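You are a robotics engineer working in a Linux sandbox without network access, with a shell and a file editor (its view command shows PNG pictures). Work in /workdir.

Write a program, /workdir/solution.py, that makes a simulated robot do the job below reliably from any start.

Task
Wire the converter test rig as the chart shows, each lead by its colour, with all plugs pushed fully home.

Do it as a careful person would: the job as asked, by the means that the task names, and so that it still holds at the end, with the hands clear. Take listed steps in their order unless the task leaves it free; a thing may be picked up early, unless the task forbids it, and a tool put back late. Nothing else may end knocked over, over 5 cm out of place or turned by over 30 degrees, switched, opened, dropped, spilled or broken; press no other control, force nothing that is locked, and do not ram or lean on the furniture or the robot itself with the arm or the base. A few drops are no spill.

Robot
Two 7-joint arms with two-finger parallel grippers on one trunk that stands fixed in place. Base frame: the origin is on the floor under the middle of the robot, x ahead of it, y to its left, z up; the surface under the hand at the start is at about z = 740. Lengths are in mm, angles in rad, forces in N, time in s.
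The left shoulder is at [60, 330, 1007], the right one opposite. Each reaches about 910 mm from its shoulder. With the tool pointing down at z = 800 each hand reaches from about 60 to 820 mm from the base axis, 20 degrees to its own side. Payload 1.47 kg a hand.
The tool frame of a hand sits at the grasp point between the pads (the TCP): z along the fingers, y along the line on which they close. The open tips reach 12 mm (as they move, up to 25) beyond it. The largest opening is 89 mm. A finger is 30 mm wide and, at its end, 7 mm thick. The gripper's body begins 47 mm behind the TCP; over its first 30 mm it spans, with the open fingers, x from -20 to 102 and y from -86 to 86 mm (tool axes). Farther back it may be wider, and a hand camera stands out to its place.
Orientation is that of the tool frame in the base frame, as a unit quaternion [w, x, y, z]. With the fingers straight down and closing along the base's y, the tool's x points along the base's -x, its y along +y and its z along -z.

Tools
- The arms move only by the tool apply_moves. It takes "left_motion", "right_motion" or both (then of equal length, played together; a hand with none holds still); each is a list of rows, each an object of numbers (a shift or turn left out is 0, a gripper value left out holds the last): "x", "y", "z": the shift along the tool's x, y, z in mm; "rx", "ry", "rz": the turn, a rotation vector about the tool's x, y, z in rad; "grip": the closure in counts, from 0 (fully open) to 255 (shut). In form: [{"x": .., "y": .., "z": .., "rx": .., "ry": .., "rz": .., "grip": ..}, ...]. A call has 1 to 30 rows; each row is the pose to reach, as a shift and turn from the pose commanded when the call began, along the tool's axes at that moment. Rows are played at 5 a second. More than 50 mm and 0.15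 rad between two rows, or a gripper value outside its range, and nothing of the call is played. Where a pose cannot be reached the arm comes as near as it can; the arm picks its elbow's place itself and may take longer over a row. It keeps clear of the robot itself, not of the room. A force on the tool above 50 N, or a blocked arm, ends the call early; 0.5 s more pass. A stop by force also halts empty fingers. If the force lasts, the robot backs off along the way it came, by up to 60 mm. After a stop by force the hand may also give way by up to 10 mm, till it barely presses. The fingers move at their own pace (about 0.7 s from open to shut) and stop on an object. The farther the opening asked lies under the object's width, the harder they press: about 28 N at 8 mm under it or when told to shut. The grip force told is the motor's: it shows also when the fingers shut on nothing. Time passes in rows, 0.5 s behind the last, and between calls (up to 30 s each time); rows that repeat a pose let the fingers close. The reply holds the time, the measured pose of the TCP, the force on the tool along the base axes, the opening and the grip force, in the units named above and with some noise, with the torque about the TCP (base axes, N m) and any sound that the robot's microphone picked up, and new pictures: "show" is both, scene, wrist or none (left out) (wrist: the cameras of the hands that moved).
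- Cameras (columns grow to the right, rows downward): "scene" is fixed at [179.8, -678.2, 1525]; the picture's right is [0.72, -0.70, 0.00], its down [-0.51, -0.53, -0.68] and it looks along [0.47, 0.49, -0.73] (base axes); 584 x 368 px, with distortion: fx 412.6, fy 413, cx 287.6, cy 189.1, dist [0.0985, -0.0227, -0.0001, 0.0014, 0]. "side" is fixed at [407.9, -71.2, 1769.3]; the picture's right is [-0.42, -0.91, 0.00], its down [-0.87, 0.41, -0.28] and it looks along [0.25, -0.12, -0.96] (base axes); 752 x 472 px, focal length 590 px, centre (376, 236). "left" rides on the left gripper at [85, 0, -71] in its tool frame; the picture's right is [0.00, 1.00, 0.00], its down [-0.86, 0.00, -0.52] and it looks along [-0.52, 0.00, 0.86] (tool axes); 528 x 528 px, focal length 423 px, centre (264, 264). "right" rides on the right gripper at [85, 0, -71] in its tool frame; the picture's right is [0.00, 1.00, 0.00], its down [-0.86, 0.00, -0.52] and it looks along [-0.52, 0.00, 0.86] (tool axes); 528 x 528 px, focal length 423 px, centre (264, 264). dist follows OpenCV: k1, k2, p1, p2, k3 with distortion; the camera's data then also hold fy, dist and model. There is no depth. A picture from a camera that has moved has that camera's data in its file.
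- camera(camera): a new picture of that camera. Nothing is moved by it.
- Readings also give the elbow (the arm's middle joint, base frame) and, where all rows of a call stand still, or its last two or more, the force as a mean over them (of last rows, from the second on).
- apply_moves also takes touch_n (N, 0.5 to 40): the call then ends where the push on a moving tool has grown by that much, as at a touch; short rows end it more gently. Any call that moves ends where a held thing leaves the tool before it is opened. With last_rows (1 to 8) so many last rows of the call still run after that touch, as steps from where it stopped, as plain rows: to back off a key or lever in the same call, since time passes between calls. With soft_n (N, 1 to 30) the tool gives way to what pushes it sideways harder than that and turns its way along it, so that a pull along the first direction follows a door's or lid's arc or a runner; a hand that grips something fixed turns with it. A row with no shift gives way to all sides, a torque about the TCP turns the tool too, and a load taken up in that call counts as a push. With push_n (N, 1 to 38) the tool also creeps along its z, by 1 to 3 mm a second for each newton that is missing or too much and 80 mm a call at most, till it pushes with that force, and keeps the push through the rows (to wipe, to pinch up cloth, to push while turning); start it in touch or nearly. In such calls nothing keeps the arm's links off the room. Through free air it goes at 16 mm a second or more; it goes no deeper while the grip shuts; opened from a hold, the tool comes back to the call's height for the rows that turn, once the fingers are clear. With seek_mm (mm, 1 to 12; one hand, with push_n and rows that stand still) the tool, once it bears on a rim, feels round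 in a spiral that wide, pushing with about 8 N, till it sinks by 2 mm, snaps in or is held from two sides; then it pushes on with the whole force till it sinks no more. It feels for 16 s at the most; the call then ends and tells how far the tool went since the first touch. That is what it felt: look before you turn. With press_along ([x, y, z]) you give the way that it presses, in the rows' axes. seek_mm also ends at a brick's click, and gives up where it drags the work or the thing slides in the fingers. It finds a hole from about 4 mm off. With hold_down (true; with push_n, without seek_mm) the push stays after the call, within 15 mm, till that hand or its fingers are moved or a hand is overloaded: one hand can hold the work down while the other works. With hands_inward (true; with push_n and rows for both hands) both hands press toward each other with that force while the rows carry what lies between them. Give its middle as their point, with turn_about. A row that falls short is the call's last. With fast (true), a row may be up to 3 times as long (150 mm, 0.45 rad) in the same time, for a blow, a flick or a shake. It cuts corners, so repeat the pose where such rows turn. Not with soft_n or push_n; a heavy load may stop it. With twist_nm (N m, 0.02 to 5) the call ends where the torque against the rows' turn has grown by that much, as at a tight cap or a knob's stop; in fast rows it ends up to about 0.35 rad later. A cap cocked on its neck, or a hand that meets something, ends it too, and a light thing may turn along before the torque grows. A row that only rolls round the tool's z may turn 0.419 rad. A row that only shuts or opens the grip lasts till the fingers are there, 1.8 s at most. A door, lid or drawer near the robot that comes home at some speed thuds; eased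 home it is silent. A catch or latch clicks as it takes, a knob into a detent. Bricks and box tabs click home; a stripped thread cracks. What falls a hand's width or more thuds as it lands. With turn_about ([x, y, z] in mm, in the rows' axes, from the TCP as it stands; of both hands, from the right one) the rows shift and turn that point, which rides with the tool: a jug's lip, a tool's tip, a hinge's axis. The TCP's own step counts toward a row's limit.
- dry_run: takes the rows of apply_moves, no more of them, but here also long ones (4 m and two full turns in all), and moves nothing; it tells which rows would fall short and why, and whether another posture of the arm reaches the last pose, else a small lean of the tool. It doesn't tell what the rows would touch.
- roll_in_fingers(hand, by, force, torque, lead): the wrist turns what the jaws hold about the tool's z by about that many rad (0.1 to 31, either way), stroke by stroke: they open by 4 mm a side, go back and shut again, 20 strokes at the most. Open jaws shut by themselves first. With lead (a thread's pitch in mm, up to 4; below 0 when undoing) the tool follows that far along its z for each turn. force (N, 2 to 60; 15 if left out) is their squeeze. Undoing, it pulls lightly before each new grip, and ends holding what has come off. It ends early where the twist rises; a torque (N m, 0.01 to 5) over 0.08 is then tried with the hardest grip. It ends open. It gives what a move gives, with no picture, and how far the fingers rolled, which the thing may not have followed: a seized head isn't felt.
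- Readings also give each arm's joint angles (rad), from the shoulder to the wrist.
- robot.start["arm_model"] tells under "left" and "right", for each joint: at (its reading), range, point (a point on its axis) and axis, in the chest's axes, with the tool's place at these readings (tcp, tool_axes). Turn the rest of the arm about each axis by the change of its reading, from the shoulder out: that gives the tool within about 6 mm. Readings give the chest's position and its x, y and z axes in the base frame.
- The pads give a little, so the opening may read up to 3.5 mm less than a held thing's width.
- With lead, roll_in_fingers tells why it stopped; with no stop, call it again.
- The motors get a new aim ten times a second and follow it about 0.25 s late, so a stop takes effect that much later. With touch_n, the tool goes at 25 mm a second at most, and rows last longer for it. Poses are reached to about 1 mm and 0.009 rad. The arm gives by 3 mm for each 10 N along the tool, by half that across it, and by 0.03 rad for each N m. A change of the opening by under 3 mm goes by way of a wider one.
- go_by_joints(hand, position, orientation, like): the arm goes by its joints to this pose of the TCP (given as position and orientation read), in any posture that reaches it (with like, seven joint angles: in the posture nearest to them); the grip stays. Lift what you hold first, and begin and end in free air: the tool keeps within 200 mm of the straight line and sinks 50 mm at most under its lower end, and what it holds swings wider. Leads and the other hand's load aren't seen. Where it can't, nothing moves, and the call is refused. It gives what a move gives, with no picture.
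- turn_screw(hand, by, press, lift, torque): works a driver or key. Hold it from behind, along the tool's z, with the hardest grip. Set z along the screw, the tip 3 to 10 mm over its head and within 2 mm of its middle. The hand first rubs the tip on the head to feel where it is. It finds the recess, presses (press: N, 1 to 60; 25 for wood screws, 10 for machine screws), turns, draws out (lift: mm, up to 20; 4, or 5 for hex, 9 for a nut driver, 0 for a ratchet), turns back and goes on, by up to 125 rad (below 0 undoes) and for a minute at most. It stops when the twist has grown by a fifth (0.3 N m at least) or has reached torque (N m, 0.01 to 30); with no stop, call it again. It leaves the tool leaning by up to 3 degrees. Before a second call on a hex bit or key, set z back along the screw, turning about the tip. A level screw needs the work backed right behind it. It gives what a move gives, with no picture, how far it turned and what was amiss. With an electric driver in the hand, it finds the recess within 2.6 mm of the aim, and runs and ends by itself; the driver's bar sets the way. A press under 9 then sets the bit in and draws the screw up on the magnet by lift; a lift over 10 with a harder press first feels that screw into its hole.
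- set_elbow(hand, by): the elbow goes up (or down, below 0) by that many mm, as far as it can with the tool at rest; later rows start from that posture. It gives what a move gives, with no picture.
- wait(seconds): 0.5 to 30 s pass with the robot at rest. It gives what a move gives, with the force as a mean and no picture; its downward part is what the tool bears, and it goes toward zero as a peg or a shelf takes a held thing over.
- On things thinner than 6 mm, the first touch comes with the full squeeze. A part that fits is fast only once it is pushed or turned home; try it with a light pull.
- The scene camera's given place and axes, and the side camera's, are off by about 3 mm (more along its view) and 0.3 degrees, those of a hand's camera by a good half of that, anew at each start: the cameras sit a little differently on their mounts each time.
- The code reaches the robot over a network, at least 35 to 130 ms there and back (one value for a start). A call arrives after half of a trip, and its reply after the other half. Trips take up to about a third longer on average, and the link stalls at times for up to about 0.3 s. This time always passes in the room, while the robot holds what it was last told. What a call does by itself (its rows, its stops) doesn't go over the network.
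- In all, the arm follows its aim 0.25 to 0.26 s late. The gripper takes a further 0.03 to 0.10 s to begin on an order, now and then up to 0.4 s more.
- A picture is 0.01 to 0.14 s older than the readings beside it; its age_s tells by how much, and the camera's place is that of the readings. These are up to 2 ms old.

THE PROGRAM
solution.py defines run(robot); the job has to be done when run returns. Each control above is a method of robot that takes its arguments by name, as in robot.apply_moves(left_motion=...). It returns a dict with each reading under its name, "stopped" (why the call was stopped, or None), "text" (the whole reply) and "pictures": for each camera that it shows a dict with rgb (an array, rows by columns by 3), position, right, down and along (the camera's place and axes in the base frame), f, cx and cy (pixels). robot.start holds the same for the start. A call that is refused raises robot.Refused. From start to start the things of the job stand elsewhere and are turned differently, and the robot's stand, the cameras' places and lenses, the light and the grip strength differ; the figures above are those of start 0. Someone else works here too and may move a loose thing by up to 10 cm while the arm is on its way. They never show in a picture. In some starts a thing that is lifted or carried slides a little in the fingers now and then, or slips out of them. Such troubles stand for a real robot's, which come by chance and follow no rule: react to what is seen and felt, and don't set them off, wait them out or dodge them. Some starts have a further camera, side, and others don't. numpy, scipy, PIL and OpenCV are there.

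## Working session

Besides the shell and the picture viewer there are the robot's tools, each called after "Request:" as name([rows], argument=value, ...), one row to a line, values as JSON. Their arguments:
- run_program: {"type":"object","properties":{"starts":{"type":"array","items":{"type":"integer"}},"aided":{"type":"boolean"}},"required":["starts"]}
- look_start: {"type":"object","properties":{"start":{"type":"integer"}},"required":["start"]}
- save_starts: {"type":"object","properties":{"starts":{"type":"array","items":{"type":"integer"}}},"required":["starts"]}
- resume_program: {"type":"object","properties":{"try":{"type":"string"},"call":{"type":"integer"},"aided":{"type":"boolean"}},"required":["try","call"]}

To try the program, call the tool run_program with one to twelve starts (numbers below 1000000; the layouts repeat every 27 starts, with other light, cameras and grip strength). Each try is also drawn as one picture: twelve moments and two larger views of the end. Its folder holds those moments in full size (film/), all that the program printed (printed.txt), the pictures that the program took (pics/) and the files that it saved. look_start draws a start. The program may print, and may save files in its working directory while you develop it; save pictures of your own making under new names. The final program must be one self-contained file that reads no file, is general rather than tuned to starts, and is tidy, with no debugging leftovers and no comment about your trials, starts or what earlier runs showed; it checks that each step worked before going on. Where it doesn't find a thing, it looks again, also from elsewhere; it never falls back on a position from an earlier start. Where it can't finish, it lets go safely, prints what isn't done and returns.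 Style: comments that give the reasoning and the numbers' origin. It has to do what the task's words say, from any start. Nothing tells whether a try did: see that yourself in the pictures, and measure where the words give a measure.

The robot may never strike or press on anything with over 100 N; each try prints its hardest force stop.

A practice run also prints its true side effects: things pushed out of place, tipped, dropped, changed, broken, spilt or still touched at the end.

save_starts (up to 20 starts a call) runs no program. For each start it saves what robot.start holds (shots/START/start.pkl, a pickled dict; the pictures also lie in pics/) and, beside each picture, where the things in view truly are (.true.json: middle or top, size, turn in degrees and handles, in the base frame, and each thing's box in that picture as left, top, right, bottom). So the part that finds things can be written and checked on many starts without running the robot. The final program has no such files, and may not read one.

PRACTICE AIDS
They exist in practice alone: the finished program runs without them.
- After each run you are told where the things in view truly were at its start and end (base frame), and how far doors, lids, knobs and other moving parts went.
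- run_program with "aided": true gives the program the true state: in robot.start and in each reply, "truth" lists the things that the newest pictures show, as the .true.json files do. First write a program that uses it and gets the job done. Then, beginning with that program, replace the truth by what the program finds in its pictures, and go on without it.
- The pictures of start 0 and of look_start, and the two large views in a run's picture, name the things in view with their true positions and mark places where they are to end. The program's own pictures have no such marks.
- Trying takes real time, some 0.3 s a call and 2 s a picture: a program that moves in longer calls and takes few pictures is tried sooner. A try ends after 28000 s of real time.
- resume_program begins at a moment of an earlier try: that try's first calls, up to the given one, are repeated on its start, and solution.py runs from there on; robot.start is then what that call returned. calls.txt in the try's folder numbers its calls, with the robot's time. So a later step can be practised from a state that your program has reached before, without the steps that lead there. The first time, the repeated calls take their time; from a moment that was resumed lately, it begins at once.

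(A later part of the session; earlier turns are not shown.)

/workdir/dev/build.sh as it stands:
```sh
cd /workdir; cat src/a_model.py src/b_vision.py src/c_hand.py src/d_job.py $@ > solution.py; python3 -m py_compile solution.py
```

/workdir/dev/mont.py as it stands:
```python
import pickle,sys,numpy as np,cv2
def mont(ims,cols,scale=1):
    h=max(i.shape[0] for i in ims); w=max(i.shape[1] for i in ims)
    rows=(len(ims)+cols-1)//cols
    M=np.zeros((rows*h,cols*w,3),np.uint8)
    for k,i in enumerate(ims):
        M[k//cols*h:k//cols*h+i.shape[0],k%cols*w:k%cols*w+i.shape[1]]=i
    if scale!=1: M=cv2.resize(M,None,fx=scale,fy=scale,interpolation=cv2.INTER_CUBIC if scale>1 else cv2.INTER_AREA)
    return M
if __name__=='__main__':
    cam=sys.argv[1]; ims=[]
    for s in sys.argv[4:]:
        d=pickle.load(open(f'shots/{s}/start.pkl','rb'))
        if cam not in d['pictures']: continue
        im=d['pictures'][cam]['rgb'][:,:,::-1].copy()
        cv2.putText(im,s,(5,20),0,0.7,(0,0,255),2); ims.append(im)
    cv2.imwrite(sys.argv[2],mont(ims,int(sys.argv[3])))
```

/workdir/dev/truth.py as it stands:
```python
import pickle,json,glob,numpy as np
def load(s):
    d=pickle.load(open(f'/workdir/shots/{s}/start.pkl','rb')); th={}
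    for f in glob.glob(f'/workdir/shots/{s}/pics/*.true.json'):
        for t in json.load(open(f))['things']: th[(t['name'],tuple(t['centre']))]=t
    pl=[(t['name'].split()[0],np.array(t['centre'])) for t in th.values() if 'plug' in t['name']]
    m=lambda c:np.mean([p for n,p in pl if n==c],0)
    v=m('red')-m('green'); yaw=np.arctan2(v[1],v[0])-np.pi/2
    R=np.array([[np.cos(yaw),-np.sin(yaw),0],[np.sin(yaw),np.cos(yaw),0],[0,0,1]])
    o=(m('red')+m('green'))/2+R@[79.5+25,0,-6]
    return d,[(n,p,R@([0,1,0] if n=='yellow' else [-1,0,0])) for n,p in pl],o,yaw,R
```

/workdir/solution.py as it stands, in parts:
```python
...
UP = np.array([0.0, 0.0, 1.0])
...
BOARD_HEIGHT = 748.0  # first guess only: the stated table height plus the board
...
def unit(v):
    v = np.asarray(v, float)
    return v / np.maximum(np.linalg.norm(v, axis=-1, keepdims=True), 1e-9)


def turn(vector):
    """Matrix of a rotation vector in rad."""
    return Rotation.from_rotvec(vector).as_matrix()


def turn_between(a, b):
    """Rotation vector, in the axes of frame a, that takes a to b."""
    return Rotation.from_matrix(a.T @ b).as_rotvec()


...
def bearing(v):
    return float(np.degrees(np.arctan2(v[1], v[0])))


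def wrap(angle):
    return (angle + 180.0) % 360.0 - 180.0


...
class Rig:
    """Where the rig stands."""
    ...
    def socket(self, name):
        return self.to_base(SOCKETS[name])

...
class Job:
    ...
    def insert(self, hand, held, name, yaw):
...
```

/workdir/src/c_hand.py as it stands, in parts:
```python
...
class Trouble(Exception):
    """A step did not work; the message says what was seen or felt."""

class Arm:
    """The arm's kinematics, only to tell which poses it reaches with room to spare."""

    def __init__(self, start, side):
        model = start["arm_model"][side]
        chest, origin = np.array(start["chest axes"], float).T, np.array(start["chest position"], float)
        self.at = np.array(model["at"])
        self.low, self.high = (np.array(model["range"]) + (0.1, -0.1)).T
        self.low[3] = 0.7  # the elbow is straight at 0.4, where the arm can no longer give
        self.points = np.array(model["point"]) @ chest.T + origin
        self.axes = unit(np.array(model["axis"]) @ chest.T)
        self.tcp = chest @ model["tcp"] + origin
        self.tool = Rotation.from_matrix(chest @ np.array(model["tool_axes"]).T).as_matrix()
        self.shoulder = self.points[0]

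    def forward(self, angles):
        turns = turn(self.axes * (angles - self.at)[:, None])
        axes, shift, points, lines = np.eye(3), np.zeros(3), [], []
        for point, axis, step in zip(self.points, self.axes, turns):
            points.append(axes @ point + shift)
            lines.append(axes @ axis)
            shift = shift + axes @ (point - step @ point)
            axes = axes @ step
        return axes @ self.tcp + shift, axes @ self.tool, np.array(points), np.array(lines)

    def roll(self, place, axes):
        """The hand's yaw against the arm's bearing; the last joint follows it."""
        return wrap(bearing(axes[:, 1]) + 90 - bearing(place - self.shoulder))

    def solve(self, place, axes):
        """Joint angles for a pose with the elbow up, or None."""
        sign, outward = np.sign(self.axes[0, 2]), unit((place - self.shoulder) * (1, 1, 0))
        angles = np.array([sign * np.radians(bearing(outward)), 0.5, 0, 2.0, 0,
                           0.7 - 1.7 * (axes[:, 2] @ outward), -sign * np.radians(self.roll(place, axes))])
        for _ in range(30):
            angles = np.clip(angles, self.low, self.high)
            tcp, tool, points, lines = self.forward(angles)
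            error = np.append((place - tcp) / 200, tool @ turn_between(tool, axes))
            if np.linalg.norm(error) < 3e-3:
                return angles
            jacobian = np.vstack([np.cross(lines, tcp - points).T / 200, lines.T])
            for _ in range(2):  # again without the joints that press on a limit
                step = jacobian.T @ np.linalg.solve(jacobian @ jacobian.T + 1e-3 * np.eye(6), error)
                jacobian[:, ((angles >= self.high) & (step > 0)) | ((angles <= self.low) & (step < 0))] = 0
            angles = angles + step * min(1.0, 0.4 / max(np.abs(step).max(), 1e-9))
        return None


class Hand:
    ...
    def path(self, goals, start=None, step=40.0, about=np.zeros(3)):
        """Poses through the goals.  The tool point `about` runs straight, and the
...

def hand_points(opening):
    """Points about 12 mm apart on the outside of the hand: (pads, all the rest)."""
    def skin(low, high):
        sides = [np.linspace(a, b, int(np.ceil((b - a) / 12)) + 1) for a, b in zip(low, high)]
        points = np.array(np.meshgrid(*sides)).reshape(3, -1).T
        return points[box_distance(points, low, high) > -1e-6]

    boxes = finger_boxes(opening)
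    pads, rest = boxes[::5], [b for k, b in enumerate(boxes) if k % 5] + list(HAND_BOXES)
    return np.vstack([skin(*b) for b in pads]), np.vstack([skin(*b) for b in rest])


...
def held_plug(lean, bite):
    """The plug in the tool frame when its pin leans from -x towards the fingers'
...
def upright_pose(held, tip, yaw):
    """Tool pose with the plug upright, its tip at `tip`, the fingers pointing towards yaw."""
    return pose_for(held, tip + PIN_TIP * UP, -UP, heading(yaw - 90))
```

View /workdir/dev/m2.png

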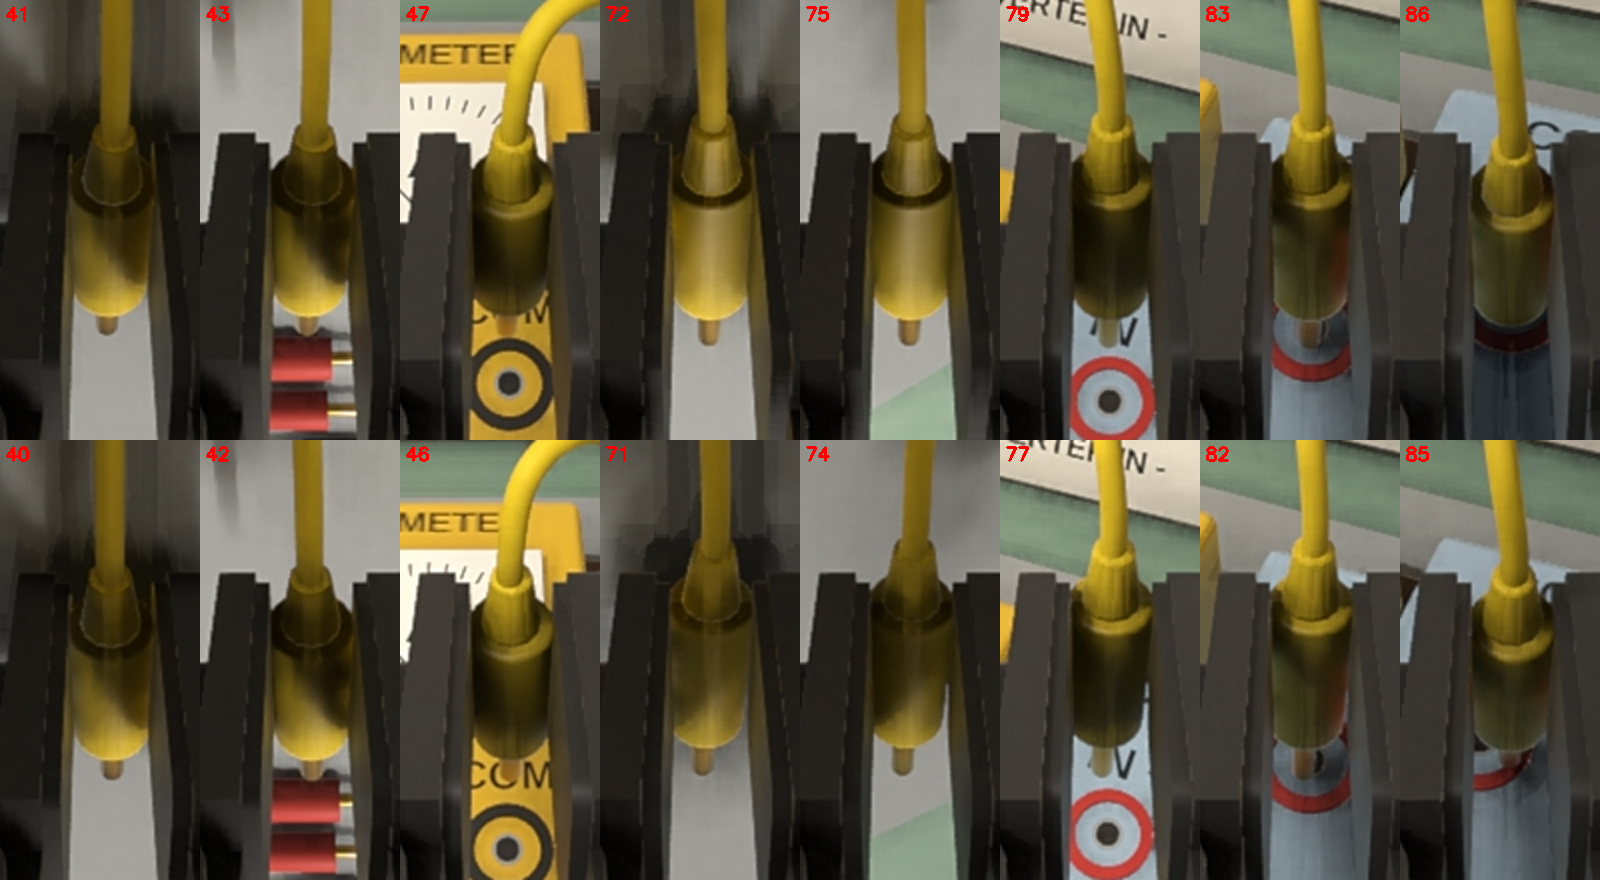

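View /workdir/dev/m1.png

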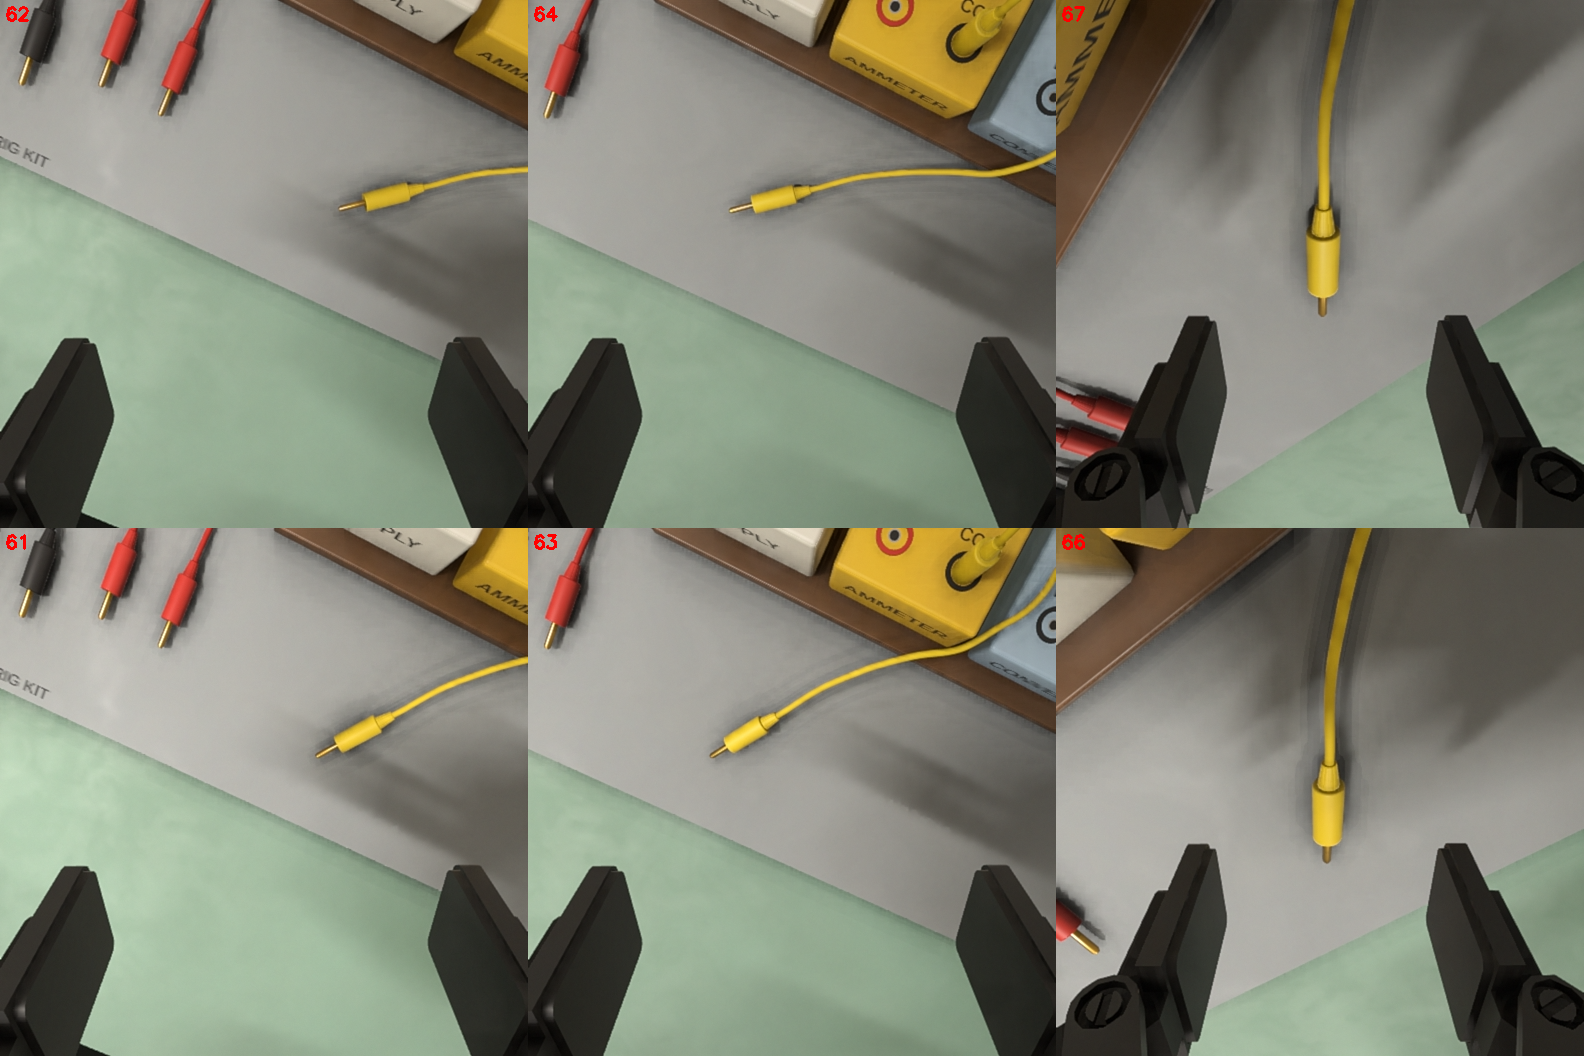

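```bash
cd /workdir && python3 - <<'E'
s=open('src/c_hand.py').read()
a=s.index('class Arm:'); b=s.index('def hand_points(')
new='''class Arm:
    """The arm's kinematics.  Left to itself the robot lets the elbow roll down when
    the hand lies level, until the forearm rests on the table.  So postures are
    worked out here and long moves are made by the joints."""

    # Balls round forearm and wrist as (back along the forearm, along the wrist's
    # hinge, radius).  The wrist hangs in a bracket on one side of its hinge.
    BALLS = np.array([(0, 25, 45), (0, 0, 45), (0, -50, 42), (60, -50, 38), (120, -25, 40),
                      (180, 0, 45), (260, 0, 55), (340, 0, 90)], float)

    def __init__(self, start, side):
        model = start["arm_model"][side]
        chest, origin = np.array(start["chest axes"], float).T, np.array(start["chest position"], float)
        self.at = np.array(model["at"])
        self.low, self.high = np.array(model["range"], float).T
        self.low[3] = 0.55  # the elbow is straight at 0.4, where the arm can no longer give
        self.points = np.array(model["point"]) @ chest.T + origin
        self.lines = unit(np.array(model["axis"]) @ chest.T)
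        self.skews = np.cross(np.eye(3), self.lines[:, None])
        self.tcp = chest @ model["tcp"] + origin
        self.tool = Rotation.from_matrix(chest @ np.array(model["tool_axes"]).T).as_matrix()
        self.shoulder = self.points[0]

    def forward(self, angles):
        """For rows of joint angles: the TCP, the tool's axes and the balls' middles."""
        change = (np.atleast_2d(angles) - self.at)[..., None, None]
        turns = np.eye(3) + np.sin(change) * self.skews + (1 - np.cos(change)) * (self.skews @ self.skews)
        axes, shift = np.eye(3), np.zeros(3)
        for k, point in enumerate(self.points):
            if k == 5:
                wrist, forearm, hinge = axes @ point + shift, axes @ self.lines[4], axes @ self.lines[5]
            shift = shift + (axes @ (point - turns[:, k] @ point)[..., None])[..., 0]
            axes = axes @ turns[:, k]
        balls = wrist[:, None] - self.BALLS[:, :1] * forearm[:, None] + self.BALLS[:, 1:2] * hinge[:, None]
        return axes @ self.tcp + shift, axes @ self.tool, balls

    def settle(self, angles, misfit, rounds):
        """Damped Gauss-Newton on misfit(angles, tcp, tool, balls), shy of the joints' ends."""
        for _ in range(rounds):
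            trial = angles + np.vstack([np.zeros(7), 1e-5 * np.eye(7)])
            over = np.maximum(trial - self.high + 0.2, 0) + np.maximum(self.low + 0.2 - trial, 0)
            errors = np.hstack(misfit(trial, *self.forward(trial)) + [8 * over])
            jacobian = (errors[1:] - errors[0]) / 1e-5
            step = np.linalg.solve(jacobian @ jacobian.T + 0.5 * np.eye(7), -jacobian @ errors[0])
            angles = angles + step * min(1.0, 0.4 / max(np.abs(step).max(), 1e-9))
            if np.abs(step).max() < 2e-3:
                break
        return angles

    def solve(self, place, axes):
        """Joint angles for a pose with the elbow up and the wrist unflipped, or None."""
        def misfit(angles, tcp, tool, balls):
            low = np.maximum(BOARD_HEIGHT + 20 + self.BALLS[:, 2] - balls[..., 2], 0)
            return [(tcp - place) / 4, 30 * np.cross(tool, axes, axis=-2).sum(-1), angles[:, [2, 4]], low / 30]

        outward = unit((place - self.shoulder) * (1, 1, 0))
        sign, roll = np.sign(self.lines[0, 2]), wrap(bearing(axes[:, 1]) + 90 - bearing(outward))
        angles = self.settle(np.array([sign * np.radians(bearing(outward)), 0.5, 0, 2.0, 0,
                                       0.7 - 1.7 * (axes[:, 2] @ outward), -sign * np.radians(roll)]), misfit, 30)
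        tcp, tool, _ = self.forward(angles)
        reached = np.linalg.norm(tcp[0] - place) < 1 and np.linalg.norm(turn_between(tool[0], axes)) < 0.01
        return angles if reached and (angles > self.low + 0.08).all() and (angles < self.high - 0.08).all() else None

    def bend(self, angles, about, point):
        """The least change of a posture that brings the tool point `about` to a point."""
        return self.settle(angles, lambda trial, tcp, tool, _: [(tcp + tool @ about - point) / 20, trial - angles], 8)

    def stages(self, first, last, about, slack):
        """Postures from first to last, enough of them to keep the tool point `about`
        within slack of a straight line when the joints turn evenly in between."""
        tcp, tool, _ = self.forward([first, last])
        a, b = tcp + tool @ about
        for count in range(1, 6):
            shares = np.arange(1, count) / count
            postures = [first] + [self.bend(first + t * (last - first), about, a + t * (b - a)) for t in shares] + [last]
            tcp, tool, _ = self.forward(in_between(postures))
            points = tcp + tool @ about - a
            along = np.clip(points @ unit(b - a), 0, np.linalg.norm(b - a))
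            if np.linalg.norm(points - along[:, None] * unit(b - a), axis=1).max() < slack:
                break
        return postures[1:]


def in_between(postures):
    """Postures no more than 0.06 rad apart along a chain of them."""
    return np.vstack([np.linspace(a, b, int(np.abs(b - a).max() / 0.06) + 2) for a, b in zip(postures, postures[1:])])


class Hand:
    """One hand, moved in base coordinates.

    Rows count from the commanded pose, which is not reported, and each call ends
    about 0.5 mm off it at random.  So the commanded pose is carried along here
    and only drawn gently towards the readings."""

    def __init__(self, job, side):
        self.job, self.robot, self.side = job, job.robot, side
        self.arm = Arm(job.robot.start, side)
        self.place, self.axes = self.measured()

    def reading(self, name):
        return self.job.readings[f"{self.side}_{name}"]

    def measured(self):
        w, x, y, z = self.reading("orientation")
        return np.array(self.reading("position"), float), Rotation.from_quat([x, y, z, w]).as_matrix()

    def angles(self):
        return np.array(self.reading("joint angles"), float)

    def note(self, reply, place, axes):
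        """Take in the reply to a move; True if the hand arrived."""
        self.job.readings = reply
        self.place, self.axes = self.measured()
        shift, twist = self.place - place, turn_between(axes, self.axes)
        arrived = not reply["stopped"] and np.linalg.norm(shift) < 5 and np.linalg.norm(twist) < 0.04
        if arrived:
            self.place, self.axes = place + 0.3 * shift, axes @ turn(0.3 * twist)
        return arrived

    def play(self, place, axes, step, opening=None, still=0, **options):
        """One call along a straight line, step mm to a row; True if the hand arrived."""
        shift, twist = self.axes.T @ (place - self.place), turn_between(self.axes, axes)
        count = int(np.clip(np.ceil(max(np.linalg.norm(shift) / step, np.linalg.norm(twist) / 0.1)), 1, 30 - still))
        rows = [dict(zip(("x", "y", "z", "rx", "ry", "rz"), map(float, np.append(shift, twist) * min(k / count, 1))))
                for k in range(1, count + still + 1)]
        if opening is not None:
            for row in rows:
                row["grip"] = int(round(255 * (1 - opening / 89.0)))
        return self.note(self.robot.apply_moves(**{f"{self.side}_motion": rows}, **options), place, axes)

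    def stuck(self):
        return Trouble(f"the {self.side} hand did not arrive: {self.job.readings['stopped'] or 'it fell short'}")

    def move(self, place, axes=None, step=30.0, opening=None):
        """A short straight move through free air."""
        if not self.play(place, self.axes if axes is None else axes, step, opening):
            raise self.stuck()

    def feel(self, shift, force, step=1.5):
        """Creep along shift until the push has grown by force; True at a touch."""
        self.play(self.place + shift, self.axes, step, touch_n=force)
        return bool(self.job.readings["stopped"])

    def open_to(self, opening):
        self.play(self.place, self.axes, 1.0, opening, still=1)
        return self.reading("width")

    def glide(self, postures):
        """Go by the joints through some postures."""
        for angles in postures:
            (place,), (axes,), _ = self.arm.forward(angles)
            x, y, z, w = Rotation.from_matrix(axes).as_quat()
            try:
                reply = self.robot.go_by_joints(hand=self.side, position=place.tolist(),
                                                orientation=[float(v) for v in (w, x, y, z)], like=angles.tolist())
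            except self.robot.Refused as refusal:
                raise Trouble(f"the {self.side} arm refused a move: {refusal}") from None
            if not self.note(reply, place, axes):
                raise self.stuck()


'''
open('src/c_hand.py','w').write(s[:a]+new+s[b:])
E
sh dev/build.sh; cat > dev/t2.py <<'E'
import pickle,sys,time,numpy as np
sys.path.insert(0,'/workdir'); sys.path.insert(0,'/workdir/dev')
from solution import *
import truth
np.set_printoptions(precision=2,suppress=True,linewidth=200)
d=pickle.load(open('shots/0/start.pkl','rb'))
arm=Arm(d,'right')
tcp,tool,b=arm.forward(np.array([1.742, 2.037, -1.346, 1.953, 2.958, 0.274, -0.904]))
print(tcp,b[0,:,2]-arm.BALLS[:,2])
L=[]
for s in range(27):
    d,pl,o,yaw,R=truth.load(s); L.append((s,o,np.degrees(yaw)))
L.sort(key=lambda t:t[1][0])
print([(s,int(o[0]),int(o[1]),round(y)) for s,o,y in L])
for s,o,yaw in (L[0],L[13],L[-1]):
    d=pickle.load(open(f'shots/{s}/start.pkl','rb')); rig=Rig(o,yaw); print('start',s,o,yaw)
    for side in('right','left'):
        arm=Arm(d,side)
        for name in ('SUPPLY +','AMMETER COM','CONVERTER OUT +','LOAD 2'):
            out=[]
            for y in(-30,0,30):
                t=time.time();q=arm.solve(*upright_pose(held_plug(15,5.3),rig.socket(name)-17*UP,yaw+y)); dt=time.time()-t
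                out.append('-' if q is None else f"{q[2:]} {int((arm.forward(q)[2][0,:,2]-arm.BALLS[:,2]).min()-740)}")
            print(side[0],name[:12].ljust(12),' | '.join(out),round(dt*1e3))
E
python3 dev/t2.py
```

```text
[[ 661.42 -167.9   820.66]] [795.09 775.93 740.61 745.63 763.82 779.01 770.38 736.75]
[(17, 608, -181, -3), (3, 610, -283, 7), (25, 612, -155, 4), (5, 615, -228, 5), (24, 615, -333, -4), (1, 637, -248, -3), (22, 643, -190, 1), (7, 657, -239, 0), (10, 660, -133, -6), (18, 660, -218, 3), (21, 661, -224, 5), (13, 664, -223, -4), (15, 668, -151, 5), (6, 672, -242, -4), (4, 677, -161, -1), (2, 681, -283, 0), (16, 684, -148, 2), (0, 685, -203, 0), (26, 700, -210, -1), (12, 705, -127, 2), (23, 706, -150, 4), (19, 708, -170, 1), (8, 710, -183, 1), (11, 717, -289, -1), (9, 718, -233, 2), (20, 720, -217, -3), (14, 722, -262, -5)]
start 17 [ 608.88 -181.02  748.  ] -2.752485400268683
r SUPPLY +     [-1.08  1.74 -0.52  0.69  2.07] 127 | [ 0.41  1.82  0.89 -1.36 -0.48] 28 | [ 0.    2.2   0.08 -1.23 -0.01] 40 1
r AMMETER COM  [-1.25  2.2   0.02  0.22  1.75] 92 | [ 0.12  2.27  0.65 -1.36 -0.08] 29 | [-0.02  2.37 -0.29 -1.39 -0.  ] 30 1
r CONVERTER OU [ 0.41  1.81  1.02 -1.46 -0.44] 13 | [ 0.03  2.28  0.3  -1.33 -0.02] 24 | [-0.04  2.19 -0.64 -1.28  0.06] 23 1
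r LOAD 2       [ 0.19  2.26  0.91 -1.44 -0.08] 19 | [-0.02  2.49  0.01 -1.52  0.02] 20 | [-0.2   2.26 -0.89 -1.45  0.09] 18 2
l SUPPLY +     [-1.34  2.16  0.01 -1.22  1.54] 26 | - | [-1.42  1.76  0.56  0.59  1.36] 18 2
l AMMETER COM  [-1.39  1.9  -0.04 -0.84  1.65] 25 | - | [-1.54  1.07  0.4   1.01  1.56] 14 1
l CONVERTER OU [ 1.61  0.93  0.04 -0.87 -1.65] 22 | [-1.65  0.97  0.66  0.47  1.29] -3 | - 4
l LOAD 2       - | - | - 4
start 6 [ 672.24 -242.93  748.  ] -4.077771267287623
r SUPPLY +     [-1.18  1.72 -0.38  0.51  1.95] 118 | [ 0.26  1.81  0.8  -1.21 -0.41] 29 | [ 0.    2.08 -0.12 -1.14  0.02] 39 1
r AMMETER COM  [ 0.44  1.56  1.11 -1.47 -0.59] 18 | [ 0.05  2.17  0.48 -1.26 -0.07] 29 | [-0.05  2.17 -0.47 -1.26  0.07] 28 2
r CONVERTER OU [ 0.58  1.62  0.82 -1.43 -0.65] 13 | [ 0.01  2.1   0.15 -1.19 -0.02] 24 | [-0.24  1.87 -0.75 -1.24  0.34] 20 2
r LOAD 2       [ 0.06  2.1   0.81 -1.27 -0.12] 18 | [-0.02  2.29 -0.13 -1.34  0.01] 20 | [-0.43  1.91 -0.88 -1.46  0.41] 16 2
l SUPPLY +     [ 1.4   1.8   0.05 -0.97 -1.59] 25 | [ 1.52  1.24  0.07 -1.42 -1.49] 23 | [-1.48  1.3   0.4   0.71  1.47] 15 1
l AMMETER COM  [ 1.52  1.26  0.07 -0.92 -1.63] 23 | - | - 4
l CONVERTER OU - | - | - 4
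l LOAD 2       - | - | - 4
start 14 [ 722.05 -262.64  748.  ] -5.29414300739999
r SUPPLY +     [-1.12  1.55 -0.48  0.54  1.98] 120 | [ 0.25  1.63  0.78 -1.11 -0.49] 28 | [ 0.01  1.9  -0.19 -1.03  0.05] 39 1
r AMMETER COM  [ 0.61  1.29  0.96 -1.47 -0.81] 21 | [ 0.03  2.01  0.45 -1.15 -0.11] 28 | [-0.05  1.98 -0.52 -1.14  0.14] 27 1
r CONVERTER OU [ 0.72  1.33  0.72 -1.38 -0.87] 16 | [-0.01  1.91  0.14 -1.07 -0.03] 24 | [-0.38  1.6  -0.74 -1.19  0.55] 22 2
r LOAD 2       [ 0.01  1.91  0.83 -1.15 -0.19] 16 | [-0.01  2.12 -0.13 -1.22  0.02] 20 | [-0.6   1.67 -0.78 -1.46  0.64] 20 2
l SUPPLY +     [ 1.43  1.53  0.1  -0.79 -1.63] 24 | [ 1.57  0.78  0.1  -1.15 -1.54] 20 | [-1.48  0.91  0.28  0.8   1.54] 11 1
l AMMETER COM  [ 1.56  0.82  0.13 -0.66 -1.69] 22 | - | - 4
l CONVERTER OU - | - | - 4
l LOAD 2       - | - | - 4
```

```bash
cd /workdir && python3 - <<'E'
s=open('src/c_hand.py').read()
a=s.index('    def solve(self'); b=s.index('    def bend(')
new='''    def postures(self, place, axes):
        """The elbow-up postures for a pose, one for each flip of the wrist, as (strain, angles)."""
        def misfit(angles, tcp, tool, balls):
            low = np.maximum(BOARD_HEIGHT + 25 + self.BALLS[:, 2] - balls[..., 2], 0)
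            return [(tcp - place) / 4, 30 * np.cross(tool, axes, axis=-2).sum(-1),
                    angles[:, [2, 4]] * (1.0, 0.25), low / 40]

        # Begin with the arm in the upright plane through the flange and the wrist's
        # three angles exact.  The left arm counts its upright joints the other way.
        sign = np.sign(self.lines[0, 2])
        angles = np.array([sign * np.radians(bearing(place - 250 * axes[:, 2] - self.shoulder)), 0.5, 0, 2.0, 0, 0, 0])
        rest = self.forward(angles)[1][0].T @ axes
        first, last = np.arctan2(rest[1, 2], rest[0, 2]), np.arctan2(rest[2, 1], -rest[2, 0])
        found = []
        for flip in (0, 1):
            angles[5] = (2 * flip - 1) * np.arccos(np.clip(rest[2, 2], -1, 1))
            angles[[4, 6]] = np.radians(wrap(sign * np.degrees([first, last]) + 180 * flip))
            posture, strain = self.settle(angles, misfit, 40)
            tcp, tool, _ = self.forward(posture)
            if (np.linalg.norm(tcp[0] - place) < 1 and np.linalg.norm(turn_between(tool[0], axes)) < 0.01
                    and (posture > self.low + 0.08).all() and (posture < self.high - 0.08).all() and strain < 3):
                found.append((strain, posture))
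        return sorted(found, key=lambda f: f[0])

    def solve(self, place, axes):
        found = self.postures(place, axes)
        return found[0][1] if found else None

'''
s=s[:a]+new+s[b:]
s=s.replace('''                break
        return angles

''','''                break
        return angles, errors[0] @ errors[0]

''')
s=s.replace("trial - angles], 8)","trial - angles], 8)[0]")
s=s.replace("(260, 0, 55), (340, 0, 90)]","(260, 0, 55)]")
open('src/c_hand.py','w').write(s)
s=open('dev/t2.py').read()
s=s.replace("q=arm.solve(","F=arm.postures(").replace('''out.append('-' if q is None else f"{q[2:]} {int((arm.forward(q)[2][0,:,2]-arm.BALLS[:,2]).min()-740)}")''','''out.append(' '.join(f"{np.round(q[[2,4,5,6]],1).tolist()}{c:.1f}/{int((arm.forward(q)[2][0,:,2]-arm.BALLS[:,2]).min()-740)}".replace(' ','') for c,q in F))''').replace("print([(s,int","#").replace("(L[0],L[13],L[-1])","(L[0],L[-1])")
open('dev/t2.py','w').write(s)
E
sh dev/build.sh; python3 dev/t2.py
```

```text
[[ 661.42 -167.9   820.66]] [795.09 775.93 740.61 745.63 763.82 779.01 770.38]
start 17 [ 608.88 -181.02  748.  ] -2.752485400268683
r SUPPLY +     [-0.0,-1.5,1.3,2.4]0.1/153 | [0.0,1.0,-1.1,-0.3]0.1/32 [-0.0,-2.1,1.0,2.7]0.3/170 | [0.0,0.1,-1.2,-0.0]0.0/40 1
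r AMMETER COM  [-0.0,-1.7,1.2,2.7]0.2/156 [0.0,1.5,-1.3,-0.4]0.3/19 | [0.0,0.7,-1.3,-0.0]0.0/30 [0.2,-2.5,1.1,2.9]0.4/167 | [0.0,-0.3,-1.4,-0.0]0.0/30 [-0.5,2.9,1.0,-2.9]0.8/164 1
r CONVERTER OU [-0.0,-2.0,1.1,2.7]0.2/154 [-0.0,1.2,-1.2,-0.3]0.3/17 | [-0.0,0.3,-1.3,0.0]0.1/24 [0.4,-2.9,1.0,2.9]0.7/161 | [-0.0,-0.6,-1.3,0.0]0.1/23 [-0.2,2.5,1.0,-2.9]0.4/157 1
r LOAD 2       [-0.0,1.0,-1.3,0.0]0.3/19 [0.1,-2.2,1.2,2.9]0.3/157 | [-0.1,0.0,-1.5,0.1]0.5/19 | [-0.1,-0.9,-1.4,0.0]0.3/20 [-0.2,2.2,1.2,-2.9]0.3/154 2
l SUPPLY +     [-1.3,0.0,-1.2,1.4]1.6/29 |  | [1.1,-2.2,1.9,2.3]1.5/20 3
l AMMETER COM  [1.3,0.0,-1.2,-1.4]1.8/27 | [1.4,0.2,-1.5,-1.4]2.1/19 | [0.8,-2.0,1.7,2.1]1.1/12 6
l CONVERTER OU [-0.2,-2.6,0.4,2.9]1.1/2 [1.4,0.1,-0.9,-1.5]2.0/21 | [-0.8,-0.9,0.5,2.0]1.2/6 |  9
l LOAD 2       [-0.5,-1.9,0.3,2.6]0.5/23 |  |  9
start 14 [ 722.05 -262.64  748.  ] -5.29414300739999
r SUPPLY +     [-0.1,-1.6,1.1,2.3]0.2/147 | [-0.0,0.8,-1.0,-0.3]0.0/31 [-0.0,-2.3,0.8,2.7]0.3/169 | [-0.0,-0.2,-1.0,0.1]0.0/38 [-0.3,2.9,0.7,-2.9]1.2/174 1
r AMMETER COM  [-0.0,-1.8,1.1,2.6]0.2/151 [0.1,1.4,-1.2,-0.6]0.2/19 | [-0.0,0.5,-1.1,-0.1]0.0/30 [0.1,-2.7,0.9,2.9]0.5/167 | [0.0,-0.5,-1.1,0.1]0.0/28 [-0.1,2.6,0.9,-2.9]0.4/163 2
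r CONVERTER OU [-0.0,-2.1,0.9,2.6]0.3/148 [0.0,1.2,-1.0,-0.5]0.3/13 | [-0.0,0.1,-1.1,-0.0]0.1/24 | [-0.1,-0.9,-1.1,0.4]0.2/20 [0.0,2.3,0.9,-2.7]0.3/148 2
r LOAD 2       [-0.1,0.9,-1.1,-0.1]0.3/17 [-0.0,-2.3,0.9,2.8]0.3/154 | [-0.1,-0.1,-1.2,0.1]0.2/19 | [0.0,2.1,1.0,-2.7]0.3/143 [-0.1,-1.0,-1.2,0.4]0.3/16 2
l SUPPLY +     [-1.3,-0.1,-0.9,1.4]1.8/26 | [-0.7,-1.9,0.4,2.7]0.8/23 [1.3,0.3,-1.1,-1.4]1.7/20 | [-0.3,-1.2,1.1,2.0]0.6/6 9
l AMMETER COM  [0.0,-2.8,0.3,2.9]0.5/31 [1.3,0.2,-0.6,-1.5]1.9/22 | [-0.6,-1.3,0.5,2.1]0.7/10 |  9
l CONVERTER OU  |  |  9
l LOAD 2        |  |  9
```

```bash
cd /workdir && python3 - <<'E'
import pickle,sys,numpy as np
from solution import *
np.set_printoptions(precision=2,suppress=True,linewidth=200)
d=pickle.load(open('shots/0/start.pkl','rb'))
for side in('left','right'):
    arm=Arm(d,side)
    t0,R0,b=arm.forward(np.zeros(7)); print(side,t0,R0[0].ravel(),b[0,:3].ravel(),arm.low,arm.high)
    print([np.round(R0[0]@turn_between(R0[0],arm.forward(0.1*np.eye(7)[k])[1][0])*10).tolist() for k in range(7)])
E
python3 - <<'E'
import cv2,sys
sys.path.insert(0,'/workdir/dev')
from mont import mont
ims=[cv2.imread(f'/workdir/runs/006_start0/film/{f}.png') for f in ('02_20s','07_99s','08_119s','10_153s')]
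cv2.imwrite('/workdir/dev/m1.png',mont(ims,2))
E
```

```text
left [[ -40.98  330.16 1889.25]] [-1. -0.  0.  0. -1.  0.  0.  0.  1.] [  34.99  355.12 1642.43   34.98  330.12 1642.43   34.97  280.12 1642.43] [-3.05 -2.02 -3.05  0.55 -3.05 -1.66 -3.05] [3.05 2.06 3.05 3.16 3.05 3.11 3.05]
[[-0.0, -0.0, -1.0], [0.0, 1.0, 0.0], [-0.0, -0.0, -1.0], [0.0, 1.0, -0.0], [-0.0, -0.0, -1.0], [0.0, 1.0, -0.0], [-0.0, -0.0, -1.0]]
right [[ -41.26 -329.89 1889.29]] [-1. -0.  0.  0. -1. -0.  0. -0.  1.] [  34.75 -304.98 1642.51   34.74 -329.98 1642.51   34.73 -379.98 1642.51] [-3.05 -2.02 -3.05  0.55 -3.05 -1.66 -3.05] [3.05 2.06 3.05 3.16 3.05 3.11 3.05]
[[-0.0, 0.0, 1.0], [0.0, 1.0, -0.0], [-0.0, -0.0, 1.0], [0.0, 1.0, 0.0], [0.0, -0.0, 1.0], [0.0, 1.0, 0.0], [0.0, -0.0, 1.0]]
```

```bash
cd /workdir && python3 - <<'E'
import pickle,sys,numpy as np
from solution import *
np.set_printoptions(precision=2,suppress=True,linewidth=200)
d=pickle.load(open('shots/17/start.pkl','rb'))
arm=Arm(d,'left'); rig=Rig([608.88,-181.02,748],-2.75)
old=arm.settle
def st(a,m,r):
    q,c=old(a,m,r); t,R,b=arm.forward(q); print(a,'->',q,round(c,2),t[0]-P[0],b[0,:,2]-arm.BALLS[:,2]-740); return q,c
arm.settle=st
for y in(-30,-15,0):
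    P=upright_pose(held_plug(15,5.3),rig.socket('SUPPLY +')-17*UP,-2.75+y); print(P[0]); arm.postures(*P)
E
```

```text
[597.68   1.24 834.54]
[ 0.53  0.5   0.    2.   -0.06 -0.67  0.04] -> [ 1.49  1.6  -1.26  2.16  0.   -1.22  1.4 ] 1.6 [-0.01  0.    0.01] [125.16 101.34  56.71  46.39  53.88  58.37  29.27]
[ 0.53  0.5   0.    2.    3.08  0.67 -3.11] -> [ 1.77  1.26 -1.21  2.18  3.12  0.86 -1.96] 6.98 [0.32 0.14 0.83] [121.93 144.19 191.71 168.5  117.02  62.55  16.26]
[595.11  -4.2  834.54]
[ 0.71  0.5   0.    2.    0.59 -0.74 -0.35] -> [-0.24  1.59  1.31  2.01  0.07 -1.51 -1.33] 256.11 [21.73 33.2  29.16] [ 91.13 114.98 165.68 156.22 116.91  74.61  46.66]
[ 0.71  0.5   0.    2.   -2.55  0.74  2.79] -> [ 0.52  0.51  0.13  2.15 -2.7   0.88  2.87] 5.33 [ 0.16 -0.11  1.15] [192.81 186.42 176.63 127.64  79.04  27.45 -53.21]
[594.04 -10.11 834.54]
[ 0.84  0.5   0.    2.    1.06 -0.91 -0.57] -> [ 0.04  1.64  1.3   1.74  0.18 -1.68 -1.28] 4.97 [ 0.62 -0.13  0.07] [ 69.47  92.57 141.77 130.73  90.58  47.44  17.38]
[ 0.84  0.5   0.    2.   -2.08  0.91  2.57] -> [ 1.34  0.68 -0.64  2.02 -2.15  0.67  2.94] 3.74 [ 0.14 -0.3   0.9 ] [191.94 187.13 180.51 136.83  91.95  44.07 -29.52]
```

```bash
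cd /workdir && python3 - <<'E'
s=open('src/c_hand.py').read()
s=s.replace("wrist, forearm, hinge = axes @ point + shift, axes @ self.lines[4], axes @ self.lines[5]","wrist, forearm, hinge = axes @ point + shift, self.sign * axes @ self.lines[4], axes @ self.lines[5]")
s=s.replace("        self.shoulder = self.points[0]\n","        self.shoulder = self.points[0]\n        self.sign = np.sign(self.lines[0, 2])  # the left arm counts its lengthwise joints the other way\n")
s=s.replace('''        # Begin with the arm in the upright plane through the flange and the wrist's
        # three angles exact.  The left arm counts its upright joints the other way.
        sign = np.sign(self.lines[0, 2])
        angles = np.array([sign * np.radians(bearing(place - 250 * axes[:, 2] - self.shoulder)), 0.5, 0, 2.0, 0, 0, 0])
''','''        # Begin with the arm upright, facing the wrist, and the last three angles exact.
        facing = np.radians(bearing(place - 250 * axes[:, 2] - self.shoulder))
        angles = np.array([self.sign * facing, 0.5, 0, 2.0, 0, 0, 0])
''').replace("wrap(sign * np.degrees","wrap(self.sign * np.degrees")
open('src/c_hand.py','w').write(s)
E
sh dev/build.sh; python3 dev/t2.py | grep -v '^r'
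```

```text
[[ 661.42 -167.9   820.66]] [795.09 775.93 740.61 745.63 763.82 779.01 770.38]
start 17 [ 608.88 -181.02  748.  ] -2.752485400268683
l SUPPLY +     [-0.0,-0.0,-1.2,0.0]0.0/39 | [0.0,0.9,-1.1,-0.2]0.1/36 [-0.0,-2.2,0.9,2.7]0.3/165 | [-0.0,-1.5,1.2,2.4]0.1/141 2
l AMMETER COM  [-0.0,0.3,-1.0,-0.1]0.0/28 [0.2,-2.9,0.7,2.9]0.6/163 | [0.1,1.3,-1.1,-0.8]0.1/33 [-0.0,-1.9,0.9,2.5]0.2/138 | [-0.1,-1.3,1.4,2.2]0.1/107 7
l CONVERTER OU [0.1,0.6,-0.7,-0.5]0.1/21 [-0.0,-2.6,0.5,2.7]0.4/149 | [-0.1,-1.6,0.9,2.1]0.2/98 |  10
l LOAD 2       [-0.1,-2.2,0.4,2.4]0.3/119 [-1.3,0.2,-0.2,1.2]1.6/26 |  |  10
start 14 [ 722.05 -262.64  748.  ] -5.29414300739999
l SUPPLY +     [0.0,-0.1,-0.8,0.1]0.0/40 | [0.0,1.1,-0.8,-0.8]0.1/44 [-0.0,-2.2,0.7,2.5]0.3/147 | [-0.1,-1.4,1.2,2.1]0.1/107 6
l AMMETER COM  [-0.0,0.3,-0.5,-0.2]0.0/27 [0.0,-2.8,0.3,2.9]0.5/163 | [-0.1,-1.7,0.7,2.1]0.2/100 |  10
l CONVERTER OU  |  |  10
l LOAD 2        |  |  10
```

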